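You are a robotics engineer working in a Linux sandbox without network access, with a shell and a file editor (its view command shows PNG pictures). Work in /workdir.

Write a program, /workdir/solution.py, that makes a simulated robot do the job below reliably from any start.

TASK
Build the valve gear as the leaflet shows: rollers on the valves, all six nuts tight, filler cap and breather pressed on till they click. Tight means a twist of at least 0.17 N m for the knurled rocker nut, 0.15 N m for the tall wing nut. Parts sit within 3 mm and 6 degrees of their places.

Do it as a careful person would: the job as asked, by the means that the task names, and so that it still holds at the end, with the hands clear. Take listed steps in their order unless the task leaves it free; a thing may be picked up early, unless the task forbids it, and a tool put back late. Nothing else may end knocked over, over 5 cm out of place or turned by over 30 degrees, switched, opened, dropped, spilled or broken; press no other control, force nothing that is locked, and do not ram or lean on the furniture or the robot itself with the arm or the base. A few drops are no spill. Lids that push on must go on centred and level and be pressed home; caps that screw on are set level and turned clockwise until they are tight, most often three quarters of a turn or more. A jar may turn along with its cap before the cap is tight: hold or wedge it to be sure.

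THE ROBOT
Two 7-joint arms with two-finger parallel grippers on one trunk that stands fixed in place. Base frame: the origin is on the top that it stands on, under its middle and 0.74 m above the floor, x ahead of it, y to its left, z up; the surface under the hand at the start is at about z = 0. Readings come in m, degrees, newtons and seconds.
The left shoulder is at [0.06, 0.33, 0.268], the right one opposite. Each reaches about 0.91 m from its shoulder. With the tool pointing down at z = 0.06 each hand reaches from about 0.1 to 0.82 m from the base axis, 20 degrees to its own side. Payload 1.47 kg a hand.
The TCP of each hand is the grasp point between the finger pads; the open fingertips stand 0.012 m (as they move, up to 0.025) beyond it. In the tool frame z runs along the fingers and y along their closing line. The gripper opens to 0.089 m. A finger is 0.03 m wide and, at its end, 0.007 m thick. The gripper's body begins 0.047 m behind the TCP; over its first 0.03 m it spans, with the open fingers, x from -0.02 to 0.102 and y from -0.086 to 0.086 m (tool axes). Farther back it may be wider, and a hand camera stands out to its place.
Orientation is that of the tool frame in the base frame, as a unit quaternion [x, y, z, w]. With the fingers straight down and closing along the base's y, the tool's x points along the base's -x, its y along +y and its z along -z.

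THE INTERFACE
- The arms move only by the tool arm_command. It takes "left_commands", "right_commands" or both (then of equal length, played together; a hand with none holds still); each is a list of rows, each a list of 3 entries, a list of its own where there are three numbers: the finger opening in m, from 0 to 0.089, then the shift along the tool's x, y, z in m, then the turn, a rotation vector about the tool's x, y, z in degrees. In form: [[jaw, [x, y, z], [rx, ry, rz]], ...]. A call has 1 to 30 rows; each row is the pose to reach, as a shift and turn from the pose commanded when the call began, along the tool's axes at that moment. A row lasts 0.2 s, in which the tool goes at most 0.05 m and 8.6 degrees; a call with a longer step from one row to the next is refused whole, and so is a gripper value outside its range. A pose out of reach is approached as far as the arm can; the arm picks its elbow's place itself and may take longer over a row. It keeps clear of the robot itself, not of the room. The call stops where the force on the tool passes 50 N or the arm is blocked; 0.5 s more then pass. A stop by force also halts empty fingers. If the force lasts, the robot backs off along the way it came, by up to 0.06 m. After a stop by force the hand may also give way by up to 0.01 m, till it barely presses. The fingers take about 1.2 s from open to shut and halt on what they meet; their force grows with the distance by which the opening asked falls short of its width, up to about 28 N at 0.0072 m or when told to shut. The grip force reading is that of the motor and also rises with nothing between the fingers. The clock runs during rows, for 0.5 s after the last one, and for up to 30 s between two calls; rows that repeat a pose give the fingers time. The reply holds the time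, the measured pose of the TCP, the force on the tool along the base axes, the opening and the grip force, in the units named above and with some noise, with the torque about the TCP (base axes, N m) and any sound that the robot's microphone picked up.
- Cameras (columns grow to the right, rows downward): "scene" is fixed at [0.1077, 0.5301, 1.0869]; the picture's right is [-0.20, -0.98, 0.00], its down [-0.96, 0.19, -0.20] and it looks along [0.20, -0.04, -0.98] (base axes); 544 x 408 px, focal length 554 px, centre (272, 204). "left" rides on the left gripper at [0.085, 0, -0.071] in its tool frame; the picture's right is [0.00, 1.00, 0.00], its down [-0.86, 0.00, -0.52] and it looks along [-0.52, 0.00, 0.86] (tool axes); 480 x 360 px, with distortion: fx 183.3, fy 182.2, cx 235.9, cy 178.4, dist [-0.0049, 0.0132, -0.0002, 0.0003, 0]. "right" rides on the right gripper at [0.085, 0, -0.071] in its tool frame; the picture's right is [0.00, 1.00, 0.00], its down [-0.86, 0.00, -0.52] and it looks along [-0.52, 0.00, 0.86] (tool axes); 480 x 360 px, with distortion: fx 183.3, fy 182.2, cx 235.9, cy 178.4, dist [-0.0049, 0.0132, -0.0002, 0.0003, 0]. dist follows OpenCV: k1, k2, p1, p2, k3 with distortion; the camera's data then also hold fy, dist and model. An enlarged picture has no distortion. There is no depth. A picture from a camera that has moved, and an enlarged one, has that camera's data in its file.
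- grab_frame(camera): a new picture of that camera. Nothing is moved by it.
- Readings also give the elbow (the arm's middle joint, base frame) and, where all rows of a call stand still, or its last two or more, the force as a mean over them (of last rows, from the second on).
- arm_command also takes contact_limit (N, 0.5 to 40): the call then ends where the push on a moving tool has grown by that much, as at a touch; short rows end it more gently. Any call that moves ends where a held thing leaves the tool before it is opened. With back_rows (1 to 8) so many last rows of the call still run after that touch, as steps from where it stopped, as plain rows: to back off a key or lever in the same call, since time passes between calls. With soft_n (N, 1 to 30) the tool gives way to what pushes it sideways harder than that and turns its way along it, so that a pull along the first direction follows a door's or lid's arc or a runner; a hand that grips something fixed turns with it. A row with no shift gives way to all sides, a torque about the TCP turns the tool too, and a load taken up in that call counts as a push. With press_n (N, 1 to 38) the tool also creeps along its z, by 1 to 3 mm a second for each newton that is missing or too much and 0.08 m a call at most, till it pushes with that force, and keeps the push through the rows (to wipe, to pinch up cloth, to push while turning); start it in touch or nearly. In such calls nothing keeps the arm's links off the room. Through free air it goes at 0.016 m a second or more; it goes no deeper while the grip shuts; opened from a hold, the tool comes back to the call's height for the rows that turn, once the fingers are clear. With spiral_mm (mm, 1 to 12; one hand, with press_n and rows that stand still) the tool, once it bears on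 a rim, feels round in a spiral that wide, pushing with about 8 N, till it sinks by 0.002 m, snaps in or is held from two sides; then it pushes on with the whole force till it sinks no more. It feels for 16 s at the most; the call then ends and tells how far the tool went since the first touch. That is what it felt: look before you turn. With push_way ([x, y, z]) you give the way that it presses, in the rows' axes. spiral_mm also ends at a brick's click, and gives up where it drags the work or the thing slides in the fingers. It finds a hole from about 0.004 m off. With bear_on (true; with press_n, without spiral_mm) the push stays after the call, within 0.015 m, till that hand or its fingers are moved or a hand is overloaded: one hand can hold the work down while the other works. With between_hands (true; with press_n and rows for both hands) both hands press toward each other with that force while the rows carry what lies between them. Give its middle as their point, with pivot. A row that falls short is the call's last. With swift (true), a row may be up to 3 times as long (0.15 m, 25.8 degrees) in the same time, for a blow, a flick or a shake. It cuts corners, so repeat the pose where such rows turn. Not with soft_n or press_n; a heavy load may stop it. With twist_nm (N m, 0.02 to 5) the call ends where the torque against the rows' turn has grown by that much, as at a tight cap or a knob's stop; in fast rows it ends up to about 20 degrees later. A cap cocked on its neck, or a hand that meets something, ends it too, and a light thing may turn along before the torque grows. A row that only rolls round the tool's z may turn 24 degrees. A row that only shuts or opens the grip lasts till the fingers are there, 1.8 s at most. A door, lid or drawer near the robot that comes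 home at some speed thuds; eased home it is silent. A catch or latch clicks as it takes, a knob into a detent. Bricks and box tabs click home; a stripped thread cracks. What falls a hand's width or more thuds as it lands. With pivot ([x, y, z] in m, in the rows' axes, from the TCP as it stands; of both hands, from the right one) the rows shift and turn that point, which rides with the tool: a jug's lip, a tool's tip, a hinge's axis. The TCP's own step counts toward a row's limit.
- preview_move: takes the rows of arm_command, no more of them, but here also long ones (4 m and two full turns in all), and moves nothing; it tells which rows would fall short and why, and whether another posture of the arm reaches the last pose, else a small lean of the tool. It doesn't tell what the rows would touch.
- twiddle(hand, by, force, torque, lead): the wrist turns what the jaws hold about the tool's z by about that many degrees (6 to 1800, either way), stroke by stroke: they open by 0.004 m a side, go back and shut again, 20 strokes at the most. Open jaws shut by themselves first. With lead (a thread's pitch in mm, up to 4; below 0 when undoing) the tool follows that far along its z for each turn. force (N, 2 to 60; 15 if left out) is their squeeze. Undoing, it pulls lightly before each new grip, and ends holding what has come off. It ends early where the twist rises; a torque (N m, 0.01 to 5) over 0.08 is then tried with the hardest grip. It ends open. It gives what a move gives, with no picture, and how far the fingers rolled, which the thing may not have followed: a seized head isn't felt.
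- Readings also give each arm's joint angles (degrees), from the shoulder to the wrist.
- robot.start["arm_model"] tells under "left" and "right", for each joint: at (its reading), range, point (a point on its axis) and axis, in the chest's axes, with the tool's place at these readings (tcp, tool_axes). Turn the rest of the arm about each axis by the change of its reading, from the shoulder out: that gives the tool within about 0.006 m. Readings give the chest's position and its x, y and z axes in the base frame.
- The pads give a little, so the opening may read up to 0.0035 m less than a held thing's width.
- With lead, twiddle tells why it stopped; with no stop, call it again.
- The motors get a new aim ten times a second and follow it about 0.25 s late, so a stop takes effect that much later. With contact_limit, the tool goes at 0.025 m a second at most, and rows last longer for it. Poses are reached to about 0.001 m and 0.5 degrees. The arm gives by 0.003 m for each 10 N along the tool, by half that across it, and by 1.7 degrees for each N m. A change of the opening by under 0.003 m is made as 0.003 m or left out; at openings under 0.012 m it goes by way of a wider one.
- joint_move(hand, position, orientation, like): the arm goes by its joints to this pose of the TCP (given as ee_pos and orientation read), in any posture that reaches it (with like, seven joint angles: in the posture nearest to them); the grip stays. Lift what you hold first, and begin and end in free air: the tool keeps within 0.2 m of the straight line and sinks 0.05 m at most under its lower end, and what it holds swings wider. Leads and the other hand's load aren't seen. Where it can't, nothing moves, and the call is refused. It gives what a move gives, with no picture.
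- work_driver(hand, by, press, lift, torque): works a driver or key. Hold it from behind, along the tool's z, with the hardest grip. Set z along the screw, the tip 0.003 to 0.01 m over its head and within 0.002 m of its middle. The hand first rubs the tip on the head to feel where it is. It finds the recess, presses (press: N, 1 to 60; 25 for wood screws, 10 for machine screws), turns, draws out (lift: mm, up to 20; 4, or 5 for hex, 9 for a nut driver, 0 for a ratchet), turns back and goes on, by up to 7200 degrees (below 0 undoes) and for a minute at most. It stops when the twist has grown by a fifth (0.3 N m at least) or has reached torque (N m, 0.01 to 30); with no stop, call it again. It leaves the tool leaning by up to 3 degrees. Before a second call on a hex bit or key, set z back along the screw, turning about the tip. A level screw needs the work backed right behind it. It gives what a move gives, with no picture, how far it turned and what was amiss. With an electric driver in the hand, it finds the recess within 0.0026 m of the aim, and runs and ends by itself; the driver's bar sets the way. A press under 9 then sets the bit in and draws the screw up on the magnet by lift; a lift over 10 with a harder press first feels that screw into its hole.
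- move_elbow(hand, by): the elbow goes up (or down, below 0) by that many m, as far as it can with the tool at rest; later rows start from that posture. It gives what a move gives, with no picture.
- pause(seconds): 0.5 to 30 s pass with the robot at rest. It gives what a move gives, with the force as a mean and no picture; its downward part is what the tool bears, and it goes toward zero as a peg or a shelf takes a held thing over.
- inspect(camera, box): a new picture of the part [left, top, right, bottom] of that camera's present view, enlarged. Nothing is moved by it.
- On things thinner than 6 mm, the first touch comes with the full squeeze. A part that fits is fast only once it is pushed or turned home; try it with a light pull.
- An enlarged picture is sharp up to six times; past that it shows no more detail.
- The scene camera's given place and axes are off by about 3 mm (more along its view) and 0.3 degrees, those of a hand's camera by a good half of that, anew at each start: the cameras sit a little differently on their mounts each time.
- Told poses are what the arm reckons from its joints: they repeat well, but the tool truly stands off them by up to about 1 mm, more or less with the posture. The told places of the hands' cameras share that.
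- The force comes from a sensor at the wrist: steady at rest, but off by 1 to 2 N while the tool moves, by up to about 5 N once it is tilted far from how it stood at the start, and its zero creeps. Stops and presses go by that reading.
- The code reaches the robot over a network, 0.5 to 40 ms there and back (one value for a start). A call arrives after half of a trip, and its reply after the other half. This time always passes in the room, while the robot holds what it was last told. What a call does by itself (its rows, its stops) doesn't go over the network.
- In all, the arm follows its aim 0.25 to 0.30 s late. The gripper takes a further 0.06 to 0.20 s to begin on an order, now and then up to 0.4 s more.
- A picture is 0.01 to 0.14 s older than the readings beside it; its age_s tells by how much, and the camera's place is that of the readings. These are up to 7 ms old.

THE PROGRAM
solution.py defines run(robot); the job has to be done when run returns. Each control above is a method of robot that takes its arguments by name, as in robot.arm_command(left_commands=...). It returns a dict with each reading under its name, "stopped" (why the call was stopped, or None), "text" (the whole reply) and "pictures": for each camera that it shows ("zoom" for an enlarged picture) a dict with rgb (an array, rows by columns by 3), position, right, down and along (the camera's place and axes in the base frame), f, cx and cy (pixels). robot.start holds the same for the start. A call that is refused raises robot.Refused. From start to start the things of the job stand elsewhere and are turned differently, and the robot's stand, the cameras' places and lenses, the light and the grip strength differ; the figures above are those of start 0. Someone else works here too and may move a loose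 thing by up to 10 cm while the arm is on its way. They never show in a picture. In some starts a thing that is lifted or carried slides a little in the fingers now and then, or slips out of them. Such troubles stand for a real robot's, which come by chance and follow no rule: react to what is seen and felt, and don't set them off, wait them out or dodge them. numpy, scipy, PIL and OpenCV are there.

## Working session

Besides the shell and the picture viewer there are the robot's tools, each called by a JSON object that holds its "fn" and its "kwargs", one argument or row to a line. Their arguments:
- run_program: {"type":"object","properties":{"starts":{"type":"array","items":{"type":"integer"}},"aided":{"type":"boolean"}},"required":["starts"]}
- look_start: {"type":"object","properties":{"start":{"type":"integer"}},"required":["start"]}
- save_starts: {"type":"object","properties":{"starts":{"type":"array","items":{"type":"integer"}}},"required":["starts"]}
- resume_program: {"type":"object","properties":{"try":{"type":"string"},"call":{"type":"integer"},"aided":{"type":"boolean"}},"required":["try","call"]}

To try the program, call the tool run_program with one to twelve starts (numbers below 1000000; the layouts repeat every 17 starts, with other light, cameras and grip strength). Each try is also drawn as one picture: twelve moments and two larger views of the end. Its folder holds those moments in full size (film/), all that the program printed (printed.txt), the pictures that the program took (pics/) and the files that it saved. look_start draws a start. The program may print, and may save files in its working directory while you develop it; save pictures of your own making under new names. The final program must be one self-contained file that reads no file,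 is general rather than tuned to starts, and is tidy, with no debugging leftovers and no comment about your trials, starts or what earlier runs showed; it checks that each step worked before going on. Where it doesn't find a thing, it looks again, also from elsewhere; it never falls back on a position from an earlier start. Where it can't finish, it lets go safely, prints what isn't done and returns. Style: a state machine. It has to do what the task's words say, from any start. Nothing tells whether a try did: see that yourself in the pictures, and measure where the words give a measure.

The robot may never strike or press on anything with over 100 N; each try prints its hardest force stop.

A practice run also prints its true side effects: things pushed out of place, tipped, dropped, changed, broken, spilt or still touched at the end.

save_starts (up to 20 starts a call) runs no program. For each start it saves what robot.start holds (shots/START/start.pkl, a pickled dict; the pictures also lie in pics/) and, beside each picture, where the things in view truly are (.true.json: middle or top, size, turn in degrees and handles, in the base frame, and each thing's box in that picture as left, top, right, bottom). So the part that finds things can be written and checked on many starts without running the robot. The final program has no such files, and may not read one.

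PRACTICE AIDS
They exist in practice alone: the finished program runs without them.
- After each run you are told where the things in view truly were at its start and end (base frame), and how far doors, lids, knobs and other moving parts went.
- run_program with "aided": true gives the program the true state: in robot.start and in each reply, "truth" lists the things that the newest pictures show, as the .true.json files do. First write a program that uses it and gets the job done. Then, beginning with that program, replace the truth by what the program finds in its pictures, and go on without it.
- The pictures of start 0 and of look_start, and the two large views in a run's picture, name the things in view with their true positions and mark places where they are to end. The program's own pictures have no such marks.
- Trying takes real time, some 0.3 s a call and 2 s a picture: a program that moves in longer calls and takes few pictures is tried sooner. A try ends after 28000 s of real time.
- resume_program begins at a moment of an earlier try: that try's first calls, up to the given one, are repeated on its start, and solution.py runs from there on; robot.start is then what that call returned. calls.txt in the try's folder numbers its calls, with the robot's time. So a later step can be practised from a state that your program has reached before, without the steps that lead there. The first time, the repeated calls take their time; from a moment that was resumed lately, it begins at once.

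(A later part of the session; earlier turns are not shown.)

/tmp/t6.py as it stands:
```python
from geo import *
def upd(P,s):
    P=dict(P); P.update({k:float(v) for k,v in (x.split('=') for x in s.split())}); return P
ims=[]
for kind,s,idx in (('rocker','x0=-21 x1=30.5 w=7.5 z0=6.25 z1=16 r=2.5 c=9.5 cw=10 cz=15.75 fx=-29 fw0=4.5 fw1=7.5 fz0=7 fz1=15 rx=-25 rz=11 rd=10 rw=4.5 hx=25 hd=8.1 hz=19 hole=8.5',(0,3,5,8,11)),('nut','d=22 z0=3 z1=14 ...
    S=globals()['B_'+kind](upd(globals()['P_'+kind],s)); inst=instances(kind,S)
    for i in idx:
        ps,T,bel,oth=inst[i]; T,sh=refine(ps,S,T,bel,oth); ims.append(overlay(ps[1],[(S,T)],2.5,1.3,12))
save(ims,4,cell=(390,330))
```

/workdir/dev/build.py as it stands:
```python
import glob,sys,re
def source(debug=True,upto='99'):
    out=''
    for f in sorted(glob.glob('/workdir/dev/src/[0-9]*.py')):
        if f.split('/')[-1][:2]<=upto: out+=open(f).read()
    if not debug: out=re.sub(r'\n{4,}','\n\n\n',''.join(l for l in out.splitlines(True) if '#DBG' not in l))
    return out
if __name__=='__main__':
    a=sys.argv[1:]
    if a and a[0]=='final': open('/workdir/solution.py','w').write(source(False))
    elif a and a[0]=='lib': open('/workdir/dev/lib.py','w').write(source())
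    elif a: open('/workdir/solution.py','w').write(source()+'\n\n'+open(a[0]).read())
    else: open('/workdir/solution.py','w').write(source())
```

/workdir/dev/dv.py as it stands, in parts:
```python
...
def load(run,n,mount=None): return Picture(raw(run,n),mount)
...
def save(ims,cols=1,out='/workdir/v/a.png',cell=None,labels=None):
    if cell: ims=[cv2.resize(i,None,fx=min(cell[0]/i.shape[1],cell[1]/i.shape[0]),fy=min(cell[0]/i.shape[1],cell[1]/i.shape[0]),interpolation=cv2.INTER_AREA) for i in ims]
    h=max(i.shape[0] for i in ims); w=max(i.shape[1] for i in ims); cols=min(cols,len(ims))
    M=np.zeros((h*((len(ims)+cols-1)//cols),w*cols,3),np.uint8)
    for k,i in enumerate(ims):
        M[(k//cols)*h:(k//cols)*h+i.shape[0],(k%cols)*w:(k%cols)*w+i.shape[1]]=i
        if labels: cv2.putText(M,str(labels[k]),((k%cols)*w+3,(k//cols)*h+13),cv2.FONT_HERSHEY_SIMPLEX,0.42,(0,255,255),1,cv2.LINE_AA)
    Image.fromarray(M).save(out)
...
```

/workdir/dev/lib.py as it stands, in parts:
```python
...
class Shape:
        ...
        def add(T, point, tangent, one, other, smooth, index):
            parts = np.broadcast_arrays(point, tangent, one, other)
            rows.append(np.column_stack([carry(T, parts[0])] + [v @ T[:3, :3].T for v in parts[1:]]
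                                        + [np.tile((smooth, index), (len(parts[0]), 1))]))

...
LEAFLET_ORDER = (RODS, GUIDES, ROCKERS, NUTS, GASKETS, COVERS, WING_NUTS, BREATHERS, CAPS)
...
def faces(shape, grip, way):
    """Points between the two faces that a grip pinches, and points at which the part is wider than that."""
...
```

View /workdir/v/ends.png

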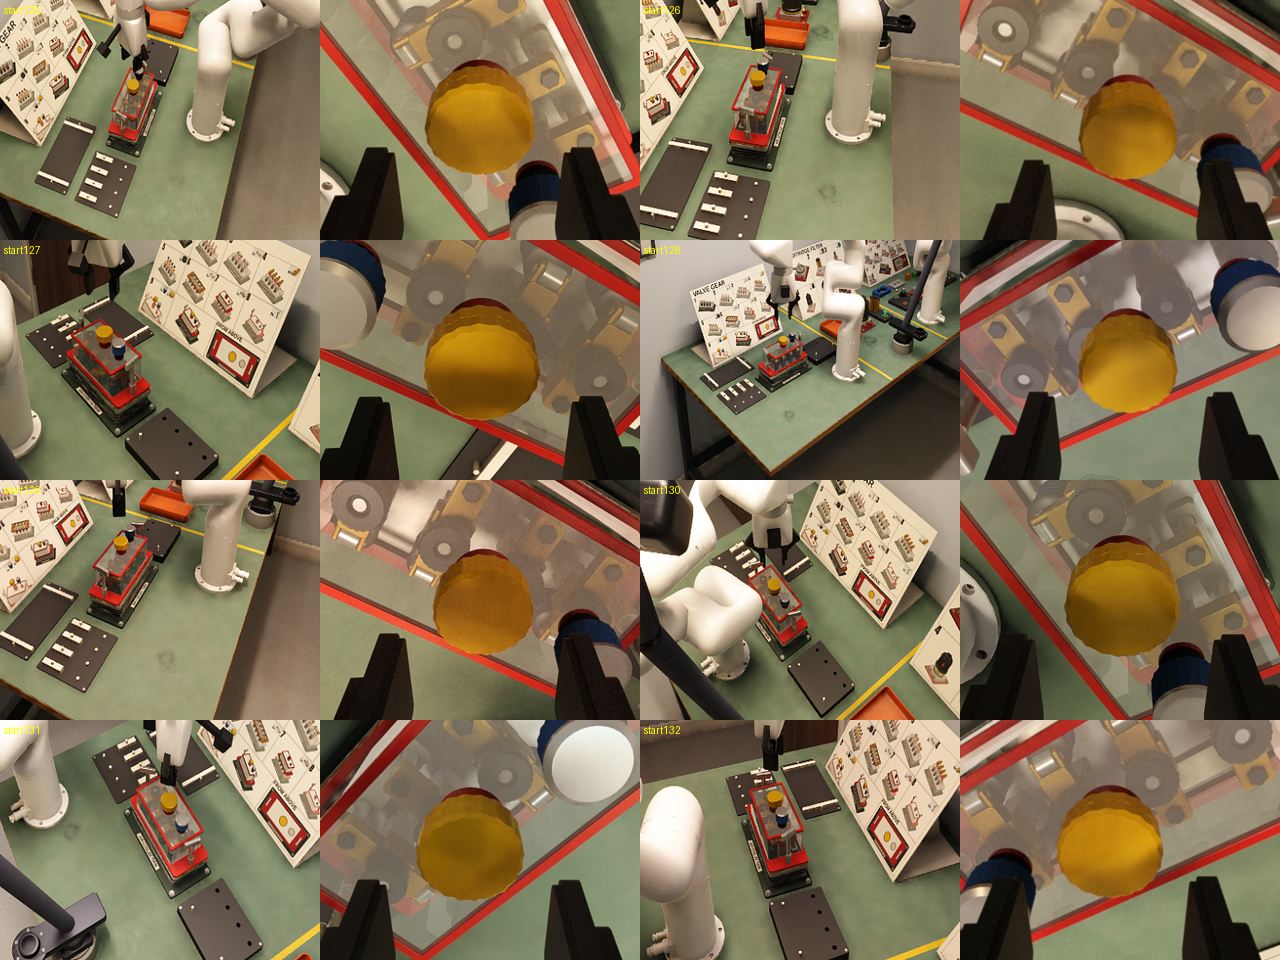

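{"fn": "run_program", "kwargs": {
  "starts": [133,134,135,136,137,138,139,140]
}}

```text
start 133: the program ran to its end; ended at 1912 s after 800 calls; force stops 0; side effects: none; picture: runs/036_start133/film.png
truly, at the start (base frame, m): pushrod middle [0.326, 0.331, 0.039], turned -90.0 degrees; rocker arm middle [0.269, 0.687, 0.014], turned -1.0 degrees; pushrod middle [0.326, 0.291, 0.039], turned -90.0 degrees; rocker arm middle [0.28, 0.779, 0.014], turned -21.0 degrees; pushrod middle [0.326, 0.251, 0.039], turned -90.0 degrees; rocker arm middle [0.436, 0.525, 0.01], turned 130.0 degrees; pushrod middle [0.326, 0.211, 0.039], turned -90.0 degrees; rocker arm middle [0.176, 0.43, 0.01], turned -94.0 degrees; pushrod guide middle [0.174, 0.553, 0.005], turned -37.0 degrees; pushrod guide middle [0.375, 0.353, 0.005], turned 79.0 degrees; cork gasket middle [0.45, 0.678, 0.014], turned -90.0 degrees; clear rocker cover middle [0.45, 0.318, 0.043], turned -90.0 degrees; knurled rocker nut middle [0.14, 0.633, 0.008], turned 168.0 degrees; knurled rocker nut middle [0.044, 0.768, 0.008], turned 151.0 degrees; knurled rocker nut middle [0.112, 0.761, 0.008], turned 112.0 degrees; knurled rocker nut middle [0.192, 0.354, 0.008], turned -62.0 degrees
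truly, at the end (base frame, m): rocker arm middle [0.291, 0.553, 0.088], turned -90.0 degrees; rocker arm middle [0.29, 0.513, 0.088], turned -90.0 degrees; rocker arm middle [0.29, 0.432, 0.088], turned -90.0 degrees; pushrod middle [0.315, 0.432, 0.049], turned -135.0 degrees; rocker arm middle [0.29, 0.473, 0.088], turned -90.0 degrees; pushrod guide middle [0.315, 0.453, 0.055], turned 90.0 degrees; pushrod guide middle [0.315, 0.533, 0.055], turned 91.0 degrees; cork gasket middle [0.29, 0.493, 0.052], turned 90.0 degrees; clear rocker cover middle [0.29, 0.492, 0.097], turned -90.0 degrees; knurled rocker nut middle [0.29, 0.473, 0.101], turned -92.0 degrees; knurled rocker nut middle [0.29, 0.553, 0.101], turned 97.0 degrees; knurled rocker nut middle [0.29, 0.433, 0.101], turned 101.0 degrees; knurled rocker nut middle [0.29, 0.513, 0.101], turned 96.0 degrees; tall wing nut middle [0.29, 0.589, 0.098], turned 87.0 degrees; tall wing nut middle [0.29, 0.397, 0.098], turned 87.0 degrees; oil filler cap middle [0.29, 0.492, 0.14], turned -97.0 degrees

start 134: the program crashed; ended at 2234 s after 925 calls; force stops 0; side effects: none; picture: runs/036_start134/film.png
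truly, at the start (base frame, m): pushrod middle [0.326, 0.331, 0.039], turned -90.0 degrees; rocker arm middle [0.277, 0.749, 0.015], turned -124.0 degrees; pushrod middle [0.326, 0.291, 0.039], turned -90.0 degrees; rocker arm middle [0.136, 0.668, 0.01], turned -16.0 degrees; pushrod middle [0.326, 0.251, 0.039], turned -90.0 degrees; rocker arm middle [0.051, 0.749, 0.01], turned -149.0 degrees; pushrod middle [0.326, 0.211, 0.039], turned -90.0 degrees; rocker arm middle [0.349, 0.811, 0.01], turned -153.0 degrees; pushrod guide middle [0.187, 0.388, 0.005], turned 121.0 degrees; pushrod guide middle [0.48, 0.504, 0.005], turned -70.0 degrees; cork gasket middle [0.45, 0.678, 0.014], turned -90.0 degrees; clear rocker cover middle [0.45, 0.318, 0.043], turned -90.0 degrees; knurled rocker nut middle [0.168, 0.529, 0.008], turned -139.0 degrees; knurled rocker nut middle [0.024, 0.616, 0.008], turned -53.0 degrees; knurled rocker nut middle [0.39, 0.491, 0.008], turned 26.0 degrees; knurled rocker nut middle [0.373, 0.697, 0.008], turned -13.0 degrees
truly, at the end (base frame, m): rocker arm middle [0.29, 0.512, 0.088], turned -90.0 degrees; rocker arm middle [0.291, 0.473, 0.088], turned -90.0 degrees; rocker arm middle [0.291, 0.433, 0.088], turned -90.0 degrees; rocker arm middle [0.29, 0.553, 0.088], turned -90.0 degrees; pushrod guide middle [0.316, 0.533, 0.055], turned 90.0 degrees; pushrod guide middle [0.316, 0.452, 0.055], turned 90.0 degrees; cork gasket middle [0.29, 0.492, 0.052], turned -90.0 degrees; clear rocker cover middle [0.29, 0.493, 0.097], turned -90.0 degrees; knurled rocker nut middle [0.29, 0.433, 0.101], turned 166.0 degrees; knurled rocker nut middle [0.29, 0.473, 0.101], turned 15.0 degrees; knurled rocker nut middle [0.29, 0.553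, 0.101], turned 35.0 degrees; knurled rocker nut middle [0.29, 0.513, 0.101], turned -31.0 degrees; tall wing nut middle [0.29, 0.589, 0.098], turned -26.0 degrees; tall wing nut middle [0.29, 0.397, 0.098], turned -65.0 degrees; oil filler cap middle [0.416, 0.223, 0.019], turned 165.0 degrees; blue breather middle [0.29, 0.441, 0.135], turned 119.0 degrees
Setback in FIT: the pushrod does not go home
Setback in FIT: the pushrod does not go home
Setback in FIT: the pushrod does not go home
Setback in PICK: the pushrod guide does not show in the fingers
Setback in PICK: the knurled nut did not come up
Setback in PICK: the wing nut did not come up
Traceback (most recent call last):
  File "solution.py", line 2600, in run
    Job(robot).run()
    ~~~~~~~~~~~~~~^^
  File "solution.py", line 2048, in run
    state = getattr(self, state.name.lower())()
  File "solution.py", line 2228, in plan
    grasp = at_part(arm, part, self.goal)
  File "solution.py", line 1867, in at_part
    stances = options(arm, part, relief, seat is not None)
  File "solution.py", line 1839, in options
    for tools, G, costs, opening in grasps(part, grip, way, skew, relief):
                                    ~~~~~~^^^^^^^^^^^^^^^^^^^^^^^^^^^^^^^
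  File "solution.py", line 1764, in grasps
    i = np.nonzero(bite(nominal, pinched, width) > 2 * MM)[0]
                   ~~~~^^^^^^^^^^^^^^^^^^^^^^^^^
  File "solution.py", line 1748, in bite
    return np.minimum(0.015 - np.abs(x), fingertip(width) - z).max(1)
           ~~~~~~~~~~~~~~~~~~~~~~~~~~~~~~~~~~~~~~~~~~~~~~~~~~~~~~~^^^
ValueError: zero-size array to reduction operation maximum which has no identity

start 135: the program ran to its end; ended at 2043 s after 889 calls; force stops 0; side effects: none; picture: runs/036_start135/film.png
truly, at the start (base frame, m): pushrod middle [0.326, 0.031, 0.039], turned -90.0 degrees; rocker arm middle [0.21, 0.411, 0.01], turned -5.0 degrees; pushrod middle [0.326, -0.009, 0.039], turned -90.0 degrees; rocker arm middle [0.183, 0.506, 0.01], turned -70.0 degrees; pushrod middle [0.326, -0.049, 0.039], turned -90.0 degrees; rocker arm middle [0.194, 0.158, 0.01], turned -138.0 degrees; pushrod middle [0.326, -0.089, 0.039], turned -90.0 degrees; rocker arm middle [0.13, 0.423, 0.01], turned -166.0 degrees; pushrod guide middle [0.455, 0.211, 0.005], turned -111.0 degrees; pushrod guide middle [0.382, 0.179, 0.005], turned -153.0 degrees; cork gasket middle [0.45, 0.378, 0.014], turned -90.0 degrees; clear rocker cover middle [0.414, 0.028, 0.043], turned -82.0 degrees; knurled rocker nut middle [0.37, 0.394, 0.009], turned -104.0 degrees; knurled rocker nut middle [0.21, 0.228, 0.011], turned 89.0 degrees; knurled rocker nut middle [0.179, 0.252, 0.008], turned -3.0 degrees; knurled rocker nut middle [0.403, 0.234, 0.008], turned 180.0 degrees
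truly, at the end (base frame, m): pushrod middle [0.315, 0.252, 0.049], turned -79.0 degrees; rocker arm middle [0.29, 0.212, 0.088], turned -89.0 degrees; pushrod middle [0.315, 0.212, 0.049], turned -120.0 degrees; rocker arm middle [0.291, 0.253, 0.088], turned -90.0 degrees; pushrod middle [0.315, 0.173, 0.049], turned -72.0 degrees; rocker arm middle [0.291, 0.172, 0.088], turned -90.0 degrees; pushrod middle [0.315, 0.133, 0.049], turned -153.0 degrees; rocker arm middle [0.291, 0.132, 0.088], turned -90.0 degrees; pushrod guide middle [0.315, 0.152, 0.055], turned -90.0 degrees; pushrod guide middle [0.315, 0.233, 0.055], turned -90.0 degrees; cork gasket middle [0.291, 0.193, 0.052], turned 90.0 degrees; clear rocker cover middle [0.29, 0.192, 0.097], turned -90.0 degrees; knurled rocker nut middle [0.29, 0.213, 0.101], turned -156.0 degrees; knurled rocker nut middle [0.29, 0.253, 0.101], turned -139.0 degrees; knurled rocker nut middle [0.29, 0.173, 0.101], turned -49.0 degrees; knurled rocker nut middle [0.29, 0.133, 0.101], turned -97.0 degrees
Setback in PICK: the arm fell short by 0.154 m: None
Setback in PICK: the arm fell short by 0.161 m: None
Setback in FASTEN: the knurled nut does not get tight

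start 136: the program ran to its end; ended at 2155 s after 892 calls; force stops 0; side effects: none; picture: runs/036_start136/film.png
truly, at the start (base frame, m): pushrod middle [0.326, 0.33, 0.039], turned -90.0 degrees; rocker arm middle [0.149, 0.518, 0.01], turned 73.0 degrees; pushrod middle [0.326, 0.29, 0.039], turned -90.0 degrees; rocker arm middle [0.169, 0.434, 0.01], turned 106.0 degrees; pushrod middle [0.326, 0.25, 0.039], turned -90.0 degrees; rocker arm middle [0.347, 0.757, 0.018], turned -178.0 degrees; pushrod middle [0.326, 0.21, 0.039], turned -90.0 degrees; rocker arm middle [0.16, 0.661, 0.01], turned -102.0 degrees; pushrod guide middle [0.419, 0.496, 0.005], turned -39.0 degrees; pushrod guide middle [0.485, 0.507, 0.005], turned -98.0 degrees; cork gasket middle [0.45, 0.677, 0.014], turned -90.0 degrees; clear rocker cover middle [0.449, 0.33, 0.043], turned 81.0 degrees; knurled rocker nut middle [0.165, 0.588, 0.008], turned -62.0 degrees; knurled rocker nut middle [0.124, 0.716, 0.008], turned -72.0 degrees; knurled rocker nut middle [0.277, 0.734, 0.012], turned -64.0 degrees; knurled rocker nut middle [0.274, 0.68, 0.012], turned 73.0 degrees
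truly, at the end (base frame, m): rocker arm middle [0.291, 0.472, 0.088], turned -90.0 degrees; rocker arm middle [0.29, 0.432, 0.088], turned -90.0 degrees; rocker arm middle [0.291, 0.513, 0.088], turned -90.0 degrees; pushrod middle [0.315, 0.433, 0.049], turned 68.0 degrees; rocker arm middle [0.291, 0.553, 0.088], turned -90.0 degrees; pushrod guide middle [0.316, 0.533, 0.055], turned -90.0 degrees; pushrod guide middle [0.316, 0.453, 0.055], turned 90.0 degrees; cork gasket middle [0.29, 0.493, 0.052], turned -90.0 degrees; clear rocker cover middle [0.29, 0.493, 0.097], turned -90.0 degrees; knurled rocker nut middle [0.29, 0.472, 0.101], turned -44.0 degrees; knurled rocker nut middle [0.29, 0.433, 0.101], turned 19.0 degrees; knurled rocker nut middle [0.29, 0.513, 0.101], turned 132.0 degrees; knurled rocker nut middle [0.29, 0.552, 0.101], turned -86.0 degrees; tall wing nut middle [0.29, 0.588, 0.098], turned 96.0 degrees; tall wing nut middle [0.29, 0.396, 0.098], turned 96.0 degrees; oil filler cap middle [0.29, 0.493, 0.14], turned -88.0 degrees
Setback in FIT: the pushrod does not go home
Setback in FIT: the arm fell short by 0.013 m: stopped in row 8 (left hand): the held thing left the tool; the commanded pose is now the measured one

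start 137: the program ran to its end; ended at 2206 s after 936 calls; force stops 0; side effects: none; picture: runs/036_start137/film.png
truly, at the start (base frame, m): pushrod middle [0.326, 0.231, 0.039], turned -90.0 degrees; rocker arm middle [0.295, 0.718, 0.01], turned -92.0 degrees; pushrod middle [0.326, 0.191, 0.039], turned -90.0 degrees; rocker arm middle [0.117, 0.477, 0.01], turned -42.0 degrees; pushrod middle [0.326, 0.151, 0.039], turned -90.0 degrees; rocker arm middle [0.273, 0.643, 0.014], turned -26.0 degrees; pushrod middle [0.326, 0.111, 0.039], turned -90.0 degrees; rocker arm middle [0.145, 0.717, 0.01], turned -107.0 degrees; pushrod guide middle [0.135, 0.243, 0.005], turned -96.0 degrees; pushrod guide middle [0.386, 0.439, 0.005], turned 122.0 degrees; cork gasket middle [0.424, 0.613, 0.01], turned -84.0 degrees; clear rocker cover middle [0.448, 0.2, 0.043], turned -87.0 degrees; knurled rocker nut middle [0.054, 0.604, 0.008], turned -79.0 degrees; knurled rocker nut middle [0.419, 0.356, 0.008], turned -93.0 degrees; knurled rocker nut middle [0.164, 0.309, 0.008], turned 62.0 degrees; knurled rocker nut middle [0.183, 0.398, 0.008], turned -103.0 degrees
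truly, at the end (base frame, m): pushrod middle [0.315, 0.453, 0.049], turned -27.0 degrees; rocker arm middle [0.291, 0.413, 0.088], turned -90.0 degrees; pushrod middle [0.315, 0.413, 0.049], turned -1.0 degrees; rocker arm middle [0.29, 0.373, 0.088], turned -90.0 degrees; pushrod middle [0.315, 0.373, 0.049], turned 87.0 degrees; rocker arm middle [0.291, 0.453, 0.088], turned -90.0 degrees; pushrod middle [0.315, 0.333, 0.049], turned -129.0 degrees; rocker arm middle [0.291, 0.333, 0.088], turned -90.0 degrees; pushrod guide middle [0.315, 0.353, 0.055], turned 90.0 degrees; pushrod guide middle [0.316, 0.433, 0.055], turned 90.0 degrees; cork gasket middle [0.29, 0.393, 0.052], turned -90.0 degrees; clear rocker cover middle [0.29, 0.393, 0.097], turned -90.0 degrees; knurled rocker nut middle [0.29, 0.333, 0.101], turned 21.0 degrees; knurled rocker nut middle [0.29, 0.413, 0.101], turned -104.0 degrees; knurled rocker nut middle [0.29, 0.453, 0.101], turned -149.0 degrees; knurled rocker nut middle [0.29, 0.373, 0.101], turned -31.0 degrees
Setback in PICK: the rocker did not come up
Setback in PICK: the fingers were stopped 0.007 m short of the rocker
Setback in PICK: the knurled nut did not come up
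Setback in PICK: the fingers were stopped 0.015 m short of the knurled nut

start 138: the program ran to its end; ended at 2027 s after 853 calls; force stops 0; side effects: none; picture: runs/036_start138/film.png
truly, at the start (base frame, m): pushrod middle [0.276, -0.119, 0.039], turned -90.0 degrees; rocker arm middle [0.277, 0.358, 0.01], turned -94.0 degrees; pushrod middle [0.276, -0.159, 0.039], turned -90.0 degrees; rocker arm middle [0.17, 0.225, 0.013], turned -75.0 degrees; pushrod middle [0.276, -0.199, 0.039], turned -90.0 degrees; rocker arm middle [0.129, -0.033, 0.01], turned -75.0 degrees; pushrod middle [0.276, -0.239, 0.039], turned -90.0 degrees; rocker arm middle [0.098, 0.131, 0.01], turned -65.0 degrees; pushrod guide middle [0.364, 0.035, 0.005], turned 7.0 degrees; pushrod guide middle [0.475, -0.232, 0.005], turned 86.0 degrees; cork gasket middle [0.4, 0.228, 0.014], turned -90.0 degrees; clear rocker cover middle [0.352, -0.117, 0.043], turned 94.0 degrees; knurled rocker nut middle [0.385, 0.079, 0.008], turned -38.0 degrees; knurled rocker nut middle [0.175, 0.277, 0.012], turned 60.0 degrees; knurled rocker nut middle [0.017, 0.099, 0.008], turned 54.0 degrees; knurled rocker nut middle [0.167, 0.335, 0.008], turned -95.0 degrees
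truly, at the end (base frame, m): pushrod middle [0.265, 0.102, 0.049], turned -61.0 degrees; rocker arm middle [0.241, 0.102, 0.088], turned -90.0 degrees; pushrod middle [0.266, 0.062, 0.049], turned -58.0 degrees; rocker arm middle [0.241, 0.063, 0.088], turned -90.0 degrees; pushrod middle [0.265, 0.022, 0.049], turned -65.0 degrees; rocker arm middle [0.241, 0.022, 0.088], turned -90.0 degrees; pushrod middle [0.265, -0.018, 0.049], turned -76.0 degrees; rocker arm middle [0.24, -0.018, 0.088], turned -90.0 degrees; pushrod guide middle [0.266, 0.082, 0.055], turned 90.0 degrees; pushrod guide middle [0.266, 0.002, 0.055], turned -90.0 degrees; cork gasket middle [0.241, 0.042, 0.052], turned 90.0 degrees; clear rocker cover middle [0.24, 0.042, 0.097], turned -90.0 degrees; knurled rocker nut middle [0.24, -0.017, 0.101], turned 36.0 degrees; knurled rocker nut middle [0.24, 0.023, 0.101], turned 166.0 degrees; knurled rocker nut middle [0.24, 0.103, 0.101], turned 169.0 degrees; knurled rocker nut middle [0.24, 0.063, 0.101], turned -46.0 degrees
Setback in PICK: the fingers were stopped 0.028 m short of the knurled nut

start 139: the program ran to its end; ended at 1967 s after 801 calls; force stops 0; side effects: none; picture: runs/036_start139/film.png
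truly, at the start (base frame, m): pushrod middle [0.326, 0.33, 0.039], turned -90.0 degrees; rocker arm middle [0.281, 0.738, 0.017], turned -81.0 degrees; pushrod middle [0.326, 0.29, 0.039], turned -90.0 degrees; rocker arm middle [0.127, 0.668, 0.01], turned 58.0 degrees; pushrod middle [0.326, 0.25, 0.039], turned -90.0 degrees; rocker arm middle [0.343, 0.618, 0.013], turned -108.0 degrees; pushrod middle [0.326, 0.21, 0.039], turned -90.0 degrees; rocker arm middle [0.156, 0.764, 0.01], turned 42.0 degrees; pushrod guide middle [0.38, 0.499, 0.005], turned -157.0 degrees; pushrod guide middle [0.473, 0.514, 0.005], turned -66.0 degrees; cork gasket middle [0.45, 0.677, 0.014], turned -90.0 degrees; clear rocker cover middle [0.431, 0.335, 0.043], turned -82.0 degrees; knurled rocker nut middle [0.368, 0.549, 0.008], turned -126.0 degrees; knurled rocker nut middle [0.075, 0.567, 0.008], turned -60.0 degrees; knurled rocker nut middle [0.173, 0.511, 0.008], turned -45.0 degrees; knurled rocker nut middle [0.402, 0.815, 0.008], turned -80.0 degrees
truly, at the end (base frame, m): rocker arm middle [0.291, 0.513, 0.088], turned -90.0 degrees; pushrod middle [0.315, 0.513, 0.049], turned -63.0 degrees; rocker arm middle [0.291, 0.432, 0.088], turned -90.0 degrees; rocker arm middle [0.291, 0.552, 0.088], turned -90.0 degrees; pushrod middle [0.315, 0.433, 0.049], turned 1.0 degrees; rocker arm middle [0.291, 0.473, 0.088], turned -90.0 degrees; pushrod guide middle [0.315, 0.453, 0.055], turned -90.0 degrees; pushrod guide middle [0.315, 0.533, 0.055], turned -90.0 degrees; cork gasket middle [0.29, 0.493, 0.052], turned 90.0 degrees; clear rocker cover middle [0.29, 0.493, 0.097], turned -90.0 degrees; knurled rocker nut middle [0.29, 0.513, 0.101], turned -107.0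 degrees; knurled rocker nut middle [0.29, 0.433, 0.101], turned -110.0 degrees; knurled rocker nut middle [0.29, 0.473, 0.101], turned -10.0 degrees; knurled rocker nut middle [0.29, 0.553, 0.101], turned 35.0 degrees; tall wing nut middle [0.29, 0.589, 0.098], turned -24.0 degrees; tall wing nut middle [0.29, 0.397, 0.098], turned -66.0 degrees

start 140: the program ran to its end; ended at 2347 s after 1018 calls; force stops 0; side effects: none; picture: runs/036_start140/film.png
truly, at the start (base frame, m): pushrod middle [0.276, 0.281, 0.039], turned -90.0 degrees; rocker arm middle [0.113, 0.696, 0.01], turned 74.0 degrees; pushrod middle [0.276, 0.241, 0.039], turned -90.0 degrees; rocker arm middle [0.191, 0.761, 0.01], turned 86.0 degrees; pushrod middle [0.276, 0.201, 0.039], turned -90.0 degrees; rocker arm middle [0.411, 0.418, 0.011], turned -110.0 degrees; pushrod middle [0.276, 0.161, 0.039], turned -90.0 degrees; rocker arm middle [0.068, 0.502, 0.01], turned 109.0 degrees; pushrod guide middle [0.359, 0.441, 0.005], turned -116.0 degrees; pushrod guide middle [0.437, 0.421, 0.005], turned -117.0 degrees; cork gasket middle [0.392, 0.575, 0.01], turned 79.0 degrees; clear rocker cover middle [0.412, 0.253, 0.043], turned -90.0 degrees; knurled rocker nut middle [0.329, 0.725, 0.011], turned 90.0 degrees; knurled rocker nut middle [0.125, 0.401, 0.008], turned -98.0 degrees; knurled rocker nut middle [0.302, 0.442, 0.008], turned 173.0 degrees; knurled rocker nut middle [0.048, 0.591, 0.008], turned 157.0 degrees
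truly, at the end (base frame, m): pushrod middle [0.264, 0.502, 0.049], turned 112.0 degrees; rocker arm middle [0.24, 0.423, 0.088], turned -90.0 degrees; pushrod middle [0.265, 0.463, 0.049], turned 115.0 degrees; rocker arm middle [0.241, 0.463, 0.088], turned -90.0 degrees; pushrod middle [0.265, 0.423, 0.049], turned -60.0 degrees; rocker arm middle [0.241, 0.503, 0.088], turned -90.0 degrees; pushrod middle [0.265, 0.382, 0.049], turned 14.0 degrees; rocker arm middle [0.24, 0.383, 0.088], turned -90.0 degrees; pushrod guide middle [0.265, 0.403, 0.055], turned -90.0 degrees; pushrod guide middle [0.265, 0.483, 0.055], turned 90.0 degrees; cork gasket middle [0.24, 0.443, 0.052], turned 90.0 degrees; clear rocker cover middle [0.24, 0.443, 0.097], turned -90.0 degrees; knurled rocker nut middle [0.24, 0.463, 0.101], turned -111.0 degrees; knurled rocker nut middle [0.24, 0.503, 0.101], turned 157.0 degrees; knurled rocker nut middle [0.24, 0.423, 0.101], turned 176.0 degrees; knurled rocker nut middle [0.24, 0.383, 0.101], turned 68.0 degrees
Setback in PICK: the arm fell short by 0.025 m: None
Setback in PICK: the arm fell short by 0.000 m: stopped in row 2 (left hand): the held thing left the tool; the commanded pose is now the measured one
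Setback in PICK: the arm fell short by 0.023 m: None
```

```bash
cd /workdir; ls runs/036_start134/pics | grep png | sort -n | tail -5; python3 - <<'EOF'
import glob
from PIL import Image, ImageDraw
r='/workdir/runs/036_start134'
pics=sorted(glob.glob(r+'/pics/*.png'),key=lambda p:int(p.split('/')[-1].split('_')[0]))
sel=[p for p in pics if 'scene' in p][:1]+pics[-3:]+sorted(glob.glob(r+'/film/*.png'))[::11]
out=Image.new('RGB',(480*3,720))
for i,p in enumerate(sel):
    out.paste(Image.open(p).convert('RGB').resize((480,360)),(i%3*480,i//3*360))
    ImageDraw.Draw(out).text((i%3*480+4,i//3*360+4),p.split('/')[-1],fill=(255,255,0))
out.save('v/a.png')
EOF
```

```text
972_zoom.png
979_zoom.png
987_zoom.png
989_zoom.png
991_zoom.png
```

View /workdir/v/a.png

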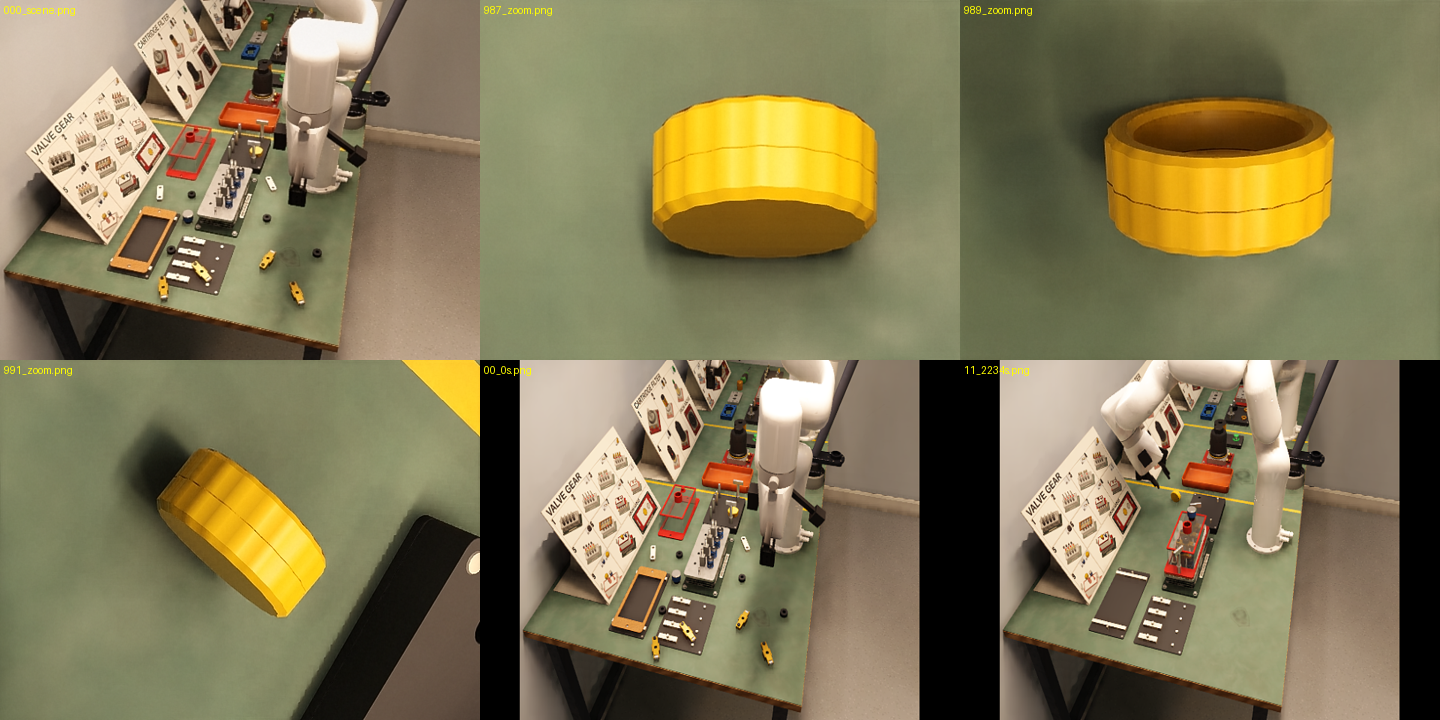

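```bash
cd /workdir; cat dev/src/15_dbg.py; cat dev/dv.py; ls dev; cat py
```

```text
import time as _time, os as _os, pickle as _pickle  #DBG
_T0 = _time.time()  #DBG
def say(*a): print(*a, file=open('log.txt', 'a'))  #DBG
def show(T): return f'({T[0,3]*1e3:.1f},{T[1,3]*1e3:.1f},{T[2,3]*1e3:.1f}) yaw {yaw_of(T):.1f} tilt {min(tilt_of(T), 180 - tilt_of(T)):.1f}{"v" if tilt_of(T) > 90 else ""}'  #DBG
def trace(arm, rows, options): open('trace.txt', 'a').write(f"{arm.reply['t']:.1f} {_time.time()-_T0:.0f} {arm.side[0]} n{len(rows)} {options or ''} {show(arm.T)} w{arm.width} F{arm.force.tolist()} T{arm.reply[arm.side+'_torque']} q{np.round(arm.q).astype(int).tolist()} " + ' | '.join(l[:300] for l in arm.reply['text'].split('\n') if not l.startswith(('left', 'right', 'chest', 't:'))) + '\n')  #DBG
def note_picture(arm, p, reply):  #DBG
    p.name = int(max((f.split('_')[0] for f in _os.listdir('pics')), key=int))  #DBG
    p.truth = reply.get('truth')  #DBG
    open('pictures.txt', 'a').write(repr(dict(n=p.name, t=arm.reply['t'], tool=arm.T.round(5).tolist(), width=arm.width, mount=arm.mount.round(5).tolist(), truth=p.truth)) + '\n')  #DBG
class _Pack(_pickle.Pickler):  #DBG
    def persistent_id(s, o):  #DBG
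        if isinstance(o, Kind): return ('kind', LEAFLET_ORDER.index(o))  #DBG
        if isinstance(o, State): return ('state', o.name)  #DBG
        if isinstance(o, Picture): return ('eye', o.T.tolist())  #DBG
        if o is s.robot: return ('robot', 0)  #DBG
        if o is s.shape: return ('shape', 0)  #DBG
    def reducer_override(s, o):  #DBG
        if isinstance(o, type) and o.__name__ in globals() and globals()[o.__name__] is o and o.__module__ == Kind.__module__: return eval, (o.__name__,)  #DBG
        return NotImplemented  #DBG
class _Unpack(_pickle.Unpickler):  #DBG
    def persistent_load(s, i):  #DBG
        if i[0] == 'eye': p = Picture.__new__(Picture); p.T = np.array(i[1]); return p  #DBG
        return LEAFLET_ORDER[i[1]] if i[0] == 'kind' else State[i[1]] if i[0] == 'state' else s.robot if i[0] == 'robot' else Bench(s.feet).robot  #DBG
    def find_class(s, m, n): return (lambda name: globals()[name]) if n == 'eval' else super().find_class(m, n)  #DBG
def checkpoint(job, state):  #DBG
    import io, zlib; f = io.BytesIO(); p = _Pack(f); p.robot, p.shape = job.arm.robot, job.bench.robot  #DBG
    keep = [(a, a.reply, a.lens) for a in (job.arm, job.idle_arm)]  #DBG
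    for a, r, l in keep: a.reply, a.lens = {k: v for k, v in r.items() if k not in ('pictures', 'arm_model', 'truth')}, dict(l, rgb=np.zeros((360, 480, 0), np.uint8))  #DBG
    p.dump((job, state))  #DBG
    for a, r, l in keep: a.reply, a.lens = r, l  #DBG
    _pickle.dump(dict(t=job.arm.reply['t'], state=state.name, steps=len(job.steps), feet=job.bench.feet, blob=zlib.compress(f.getvalue())), open('states.pkl', 'ab'))  #DBG
def restore(d, robot=None):  #DBG
    import io, zlib; u = _Unpack(io.BytesIO(zlib.decompress(d['blob']))); u.robot, u.feet = robot, d['feet']  #DBG
    return u.load()  #DBG
def true_of(picture, part):  #DBG
    c = [t for t in picture.truth or [] if part.kind.name.split()[-1] in t['name'].split() and ('guide' in t['name']) == ('guide' in part.kind.name) and ('nut' in t['name']) == ('nut' in part.kind.name)]  #DBG
    if not c: return ''  #DBG
    t = min(c, key=lambda t: span(t['centre'], part.centre))  #DBG
    return f"{((np.array(t['centre']) - part.centre) / MM).round(1)} yaw {wrap(t['yaw'] + 90 - yaw_of(part.T)):.0f} tilt {t.get('tilt')}/{tilt_of(part.T):.1f}"  #DBG
import sys,json,glob,pickle,time
sys.path.insert(0,'/workdir/dev')
import build
exec(compile(build.source(),'/workdir/dev/lib.py','exec'))
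open('/workdir/dev/lib.py','w').write(build.source())
from PIL import Image
np.set_printoptions(precision=4,suppress=True,linewidth=170)
def rundir(run): return glob.glob(f'/workdir/runs/{run:03d}_*')[0]
def raw(run,n):
    f=glob.glob(f'{rundir(run)}/pics/{n:03d}_*.png')[0]
    d=json.load(open(f[:-4]+'.json')); d['rgb']=np.array(Image.open(f).convert('RGB')); return d
def load(run,n,mount=None): return Picture(raw(run,n),mount)
def overlay(p,items,k=2,gain=1,crop=None,others=None):
    im=p.rgb if gain==1 else (255*(p.rgb/255.)**(1/gain)).astype(np.uint8)
    im=cv2.resize(im,None,fx=k,fy=k,interpolation=cv2.INTER_CUBIC); allp=[]
    for j,(s,T) in enumerate(items):
        _,px,n=p.outline(s,T,others); allp.append(px)
        for u in (px+0.5)*k-0.5: cv2.circle(im,tuple(np.round(u*16).astype(int).tolist()),14,[(0,255,255),(255,0,255),(0,255,0)][j%3],-1,cv2.LINE_AA,4)
    if crop is not None and len(np.vstack(allp)):
        a=np.vstack(allp); lo=np.maximum(0,(a.min(0)-crop)*k).astype(int); hi=((a.max(0)+crop)*k).astype(int); im=im[lo[1]:hi[1],lo[0]:hi[0]]
    return im
def save(ims,cols=1,out='/workdir/v/a.png',cell=None,labels=None):
    if cell: ims=[cv2.resize(i,None,fx=min(cell[0]/i.shape[1],cell[1]/i.shape[0]),fy=min(cell[0]/i.shape[1],cell[1]/i.shape[0]),interpolation=cv2.INTER_AREA) for i in ims]
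    h=max(i.shape[0] for i in ims); w=max(i.shape[1] for i in ims); cols=min(cols,len(ims))
    M=np.zeros((h*((len(ims)+cols-1)//cols),w*cols,3),np.uint8)
    for k,i in enumerate(ims):
        M[(k//cols)*h:(k//cols)*h+i.shape[0],(k%cols)*w:(k%cols)*w+i.shape[1]]=i
        if labels: cv2.putText(M,str(labels[k]),((k%cols)*w+3,(k//cols)*h+13),cv2.FONT_HERSHEY_SIMPLEX,0.42,(0,255,255),1,cv2.LINE_AA)
    Image.fromarray(M).save(out)
def say(*a): print(*a)
TR=pickle.load(open('/workdir/dev/truth.pkl','rb'))
class Run:
    def __init__(s,name):
        s.d=f'/workdir/runs/{name}'; s.start=int(name.split('start')[-1]); s.meta={}
        for l in open(s.d+'/pictures.txt'): m=eval(l); s.meta[m['n']]=m
        s.log=open(s.d+'/log.txt').read().split('\n'); s.mount=None; s.H=shift(*TR[s.start%17]['H'],0)
        if os.path.exists(s.d+'/cal.pkl'): s.H,s.mount=pickle.load(open(s.d+'/cal.pkl','rb'))
    def pic(s,n):
        f=glob.glob(f'{s.d}/pics/{n:03d}_*.png')[0]; d=json.load(open(f[:-4]+'.json')); d['rgb']=np.array(Image.open(f).convert('RGB')); m=s.meta[n]
        p=Picture(d,np.array(m['tool']),m['width'],np.array(m['mount']) if s.mount is None else s.mount); p.name=n; p.tool=np.array(m['tool']); p.truth=m.get('truth'); p.width=m['width']; return p
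    def heads(s): return [s.pic(int(l.split()[1])) for l in s.log if l.startswith('head ')]
    def survey(s): return [s.pic(int(l.split()[1])) for l in s.log if l[:1].isdigit()]
    def closes(s,name=''):
        for l in s.log:
            if l.startswith('close') and name in l:
                c=np.array(eval('['+l.split('[')[1])); ns=eval('['+l.split('[')[2]); nm=l[6:l.index('[')-1]
                th=[x for x in s.things() if x['name']==nm and span(x['centre'],c)<0.003]
                yield nm,c,(th[0] if th else None),[s.pic(n) for n in ns]
    def things(s): return pickle.load(open(s.d+'/things.pkl','rb'))
    def bench(s):
        b=Bench([np.array([0.06,0.33,0]),np.array([0.06,-0.33,0])]); b.station=s.H; b.leaflet=shift(0.24); return b
import os
D13=[f'013_start{s}' for s in (18,19,20,21,22,23,24,25,26,28,30,33)]
DropJob=Job
def job_at(name,pick):
    from resume import states
    d=pick(states(name)); job,_=restore(d)
    for a in (job.arm,job.idle_arm):
        if not hasattr(a.chain,'wall'): a.chain.wall=job.bench.station@WALL
    return job,d
PlantJob=Job
__pycache__
base.py
both.sh
bound.pkl
build.py
calib0.py
calib1.py
colours.pkl
d1.py
d2.py
d3.py
d4.py
d5.py
d6.py
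d7.py
d8.py
d9.py
dv.py
e1.py
e2.py
e3.py
e_close.py
e_rivals.py
e_score.py
e_spot.py
ed.py
ends.py
fails022.pkl
final_034.py
final_035.py
flip.py
geo.py
ih.py
k12.npy
kin.py
lg.sh
lib.py
lint.py
mont.py
plans022.pkl
probe.pkl
reg.py
resume.py
rnd.py
sim.py
src
src_022
src_024
src_025
src_026
src_030
src_031
src_033
t.py
t1.py
t2.py
t3.py
t4.py
t5.py
t6.py
t_survey.py
tr.sh
truth.pkl
vt.py
x1.py
#!/bin/bash
rm -f /workdir/v/a.png
PYTHONPATH=/workdir/dev:$PYTHONPATH exec python3 "$@"
```

```bash
cd /workdir; python3 dev/build.py lib; cat > /tmp/t.py <<'EOF'
from dv import *
for kind in LEAFLET_ORDER:
    for grip in kind.grips:
        n=[len(faces(kind.shape,grip,k)[0]) for k in range(len(grip.ways))]
        print(kind.name, grip.middle, grip.width, min(n), max(n))
EOF
./py /tmp/t.py
```

```text
pushrod (0, 0, 62) 8 162 162
pushrod (0, 0, 8) 8 162 162
pushrod (0, 0, 35) 70 9 9
pushrod guide (0, 0, 5) 58 81 81
pushrod guide (0, 0, 5) 16 459 459
pushrod guide (0, 0, 5) 10 851 851
rocker (0, 0, 10) 20.4 285 285
rocker (0.5, 0, 11) 60 63 63
rocker (0, 0, 11) 15 504 504
rocker (0, 0, 8) 16 114 114
knurled nut (0, 0, 9.5) 22 33 33
knurled nut (0, 0, 7.4) 14.8 145 145
gasket (-42.9, 0, 2) 8.2 303 303
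gasket (42.9, 0, 2) 8.2 303 303
cover (0, 0, 76) 27.6 3037 3847
wing nut (0, 0, 73) 7.7 714 714
wing nut (0, 0, 40) 9.8 368 452
wing nut (0, 0, 14) 14 66 69
wing nut (0, 0, 38.5) 77 91 91
breather (0, 0, 23) 27 98 103
breather (0, 0, 16.25) 32.5 261 261
filler cap (0, 0, 8.5) 37.4 65 70
filler cap (0, 0, 7.75) 15.5 0 0
```

```bash
cd /workdir; python3 - <<'EOF'
import json,glob
seen=set()
for f in sorted(glob.glob('shots/*/pics/*.true.json'))[:60]:
    d=json.load(open(f))
    for t in (d if isinstance(d,list) else d.get('things',[])):
        if ('cap' in t['name'] or 'breather' in t['name']):
            k=(t['name'],tuple(t.get('size',())),t.get('tilt'))
            if k not in seen: seen.add(k); print(f,t)
EOF
cat dev/resume.py; cat dev/t6.py | head -60; cat runs/036_start134/pics/987_zoom.json
```

```text
"""resume.py RUN TIME [STATE] [extra.py]: builds solution.py to go on from the checkpoint at that time"""
import sys,pickle,base64,os
sys.path.insert(0,'/workdir/dev'); import build
def states(run):
    f=open(f'/workdir/runs/{run}/states.pkl','rb'); out=[]
    try:
        while True: out.append(pickle.load(f))
    except EOFError: return out
if __name__=='__main__':
    run,t=sys.argv[1],float(sys.argv[2]); rest=sys.argv[3:]
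    extra=''.join(open(a).read() for a in rest if a.endswith('.py')); names=[a for a in rest if not a.endswith('.py')]
    d=min((d for d in states(run) if not names or d['state']==names[0]),key=lambda d:abs(d['t']-t))
    calls=[l.split() for l in open(f'/workdir/runs/{run}/calls.txt') if l[0].isdigit()]
    n=[c for c in calls if float(c[1])<=d['t']+0.051][-1]
    code=f'''

def run(robot):
    import base64
    job, state = restore(_pickle.loads(base64.b64decode({base64.b64encode(pickle.dumps(d))!r})), robot)
    job.arm.read(robot.start)
    if 'prepare' in globals(): state = prepare(job, state)
    job.run(state)
'''
    open('/workdir/solution.py','w').write(build.source()+code+'\n\n'+extra)
    print(d['t'],d['state'],d['steps'],'-> call',n)
class PlantJob(Job):
    """Lets parts go in awkward places, and stops early."""
    def __init__(self, robot):
        super().__init__(robot)
        self.rng = np.random.default_rng(int(abs(np.asarray(robot.start["pictures"]["left"]["rgb"]).astype(int).sum())))
        self.done, self.force = set(), False

    def fit(self):
        arm, n, u = self.arm, len(self.steps), self.rng.uniform
        where = {19: shift(u(0.02, 0.035), -0.13, 0.003) @ turn(Y, -14),
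                 18: shift(0.070, u(-0.06, 0.06), 0.003) @ turn(X, 14),
                 16: shift(-0.066, u(-0.03, 0.06), 0.008),
                 14: shift(-0.077, u(-0.03, 0.06), 0.002) @ turn(Z, 90),
                 10: shift(0.076, u(-0.03, 0.06), 0.002)}.get(n)
        if where is not None and n not in self.done and self.part.kind is self.kind:
            self.done.add(n)
            part, G = self.part, inverse(arm.hold)
            relief = Relief(self.bench.solids(part))
            turns = ALL_ROUND if part.kind.is_round else [UPRIGHT, HALF_TURN]
            tools = np.array([self.bench.station @ where @ t @ G for t in turns])
            points = np.hstack([gripper_points(round(arm.held_width / MM) + 8, round(arm.held_width / MM)), columns(carry(arm.hold, part.shape.cloud[::3]))])
            rises = np.maximum(0, relief.rise(tools, points, 1) + MM)
            s = next(easiest(arm, [Stance(shift(z=r) @ T, 0, r / 0.005) for T, r in zip(tools, rises) if r < 0.035], lambda s: [shift(z=0.1) @ s.T, s.T]), None)
            if s:
                arm.travel(shift(z=0.1) @ s.T, [s.T])
                arm.feel(s.T, 4, 0.005)
                say('PLANT', n, part.kind.name, show(inverse(self.bench.station) @ part.T))
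                self.let_go(arm.held_width + 0.008, 0.1)
                self.lose(part)
                self.force = n < 17
                return State.SEARCH
        return super().fit()

    def plan(self):
        if self.force and self.part.kind is self.kind and span(self.part.centre[:2], self.bench.station[:2, 3]) < 0.11:
            self.force, self.stance = False, at_drag(self.arm, self.part)
            if self.stance:
                say('  forced drag', show(self.stance.T), self.stance.pull.round(3))
                return State.DRAG
        return super().plan()

    def drag(self):
        say('  from', (self.part.centre / MM).round())
        return super().drag()

    def next_step(self):
        state = super().next_step()
        if len(self.steps) == 13:
            del self.steps[:0]
        return state if len(self.steps) > 9 else State.FINISH

    def finish(self):
        super().finish()
        if len(self.steps) > 10 and self.bench.station is not None:
            say('SKIPPED', self.kind.name)
            self.steps.pop(0)
            self.part, self.setbacks, self.searches, self.skips = None, 0, 0, getattr(self, 'skips', 0) + 1
            return State.CHOOSE if self.skips < 2 else None


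{"position": [0.4187, 0.2839, 0.2037], "right": [-0.9668, 0.2432, -0.0781], "down": [0.2415, 0.9699, 0.0299], "along": [0.083, 0.01, -0.9965], "f": 1089.0, "cx": 257.2, "cy": 570.1, "age_s": 0.056}
```

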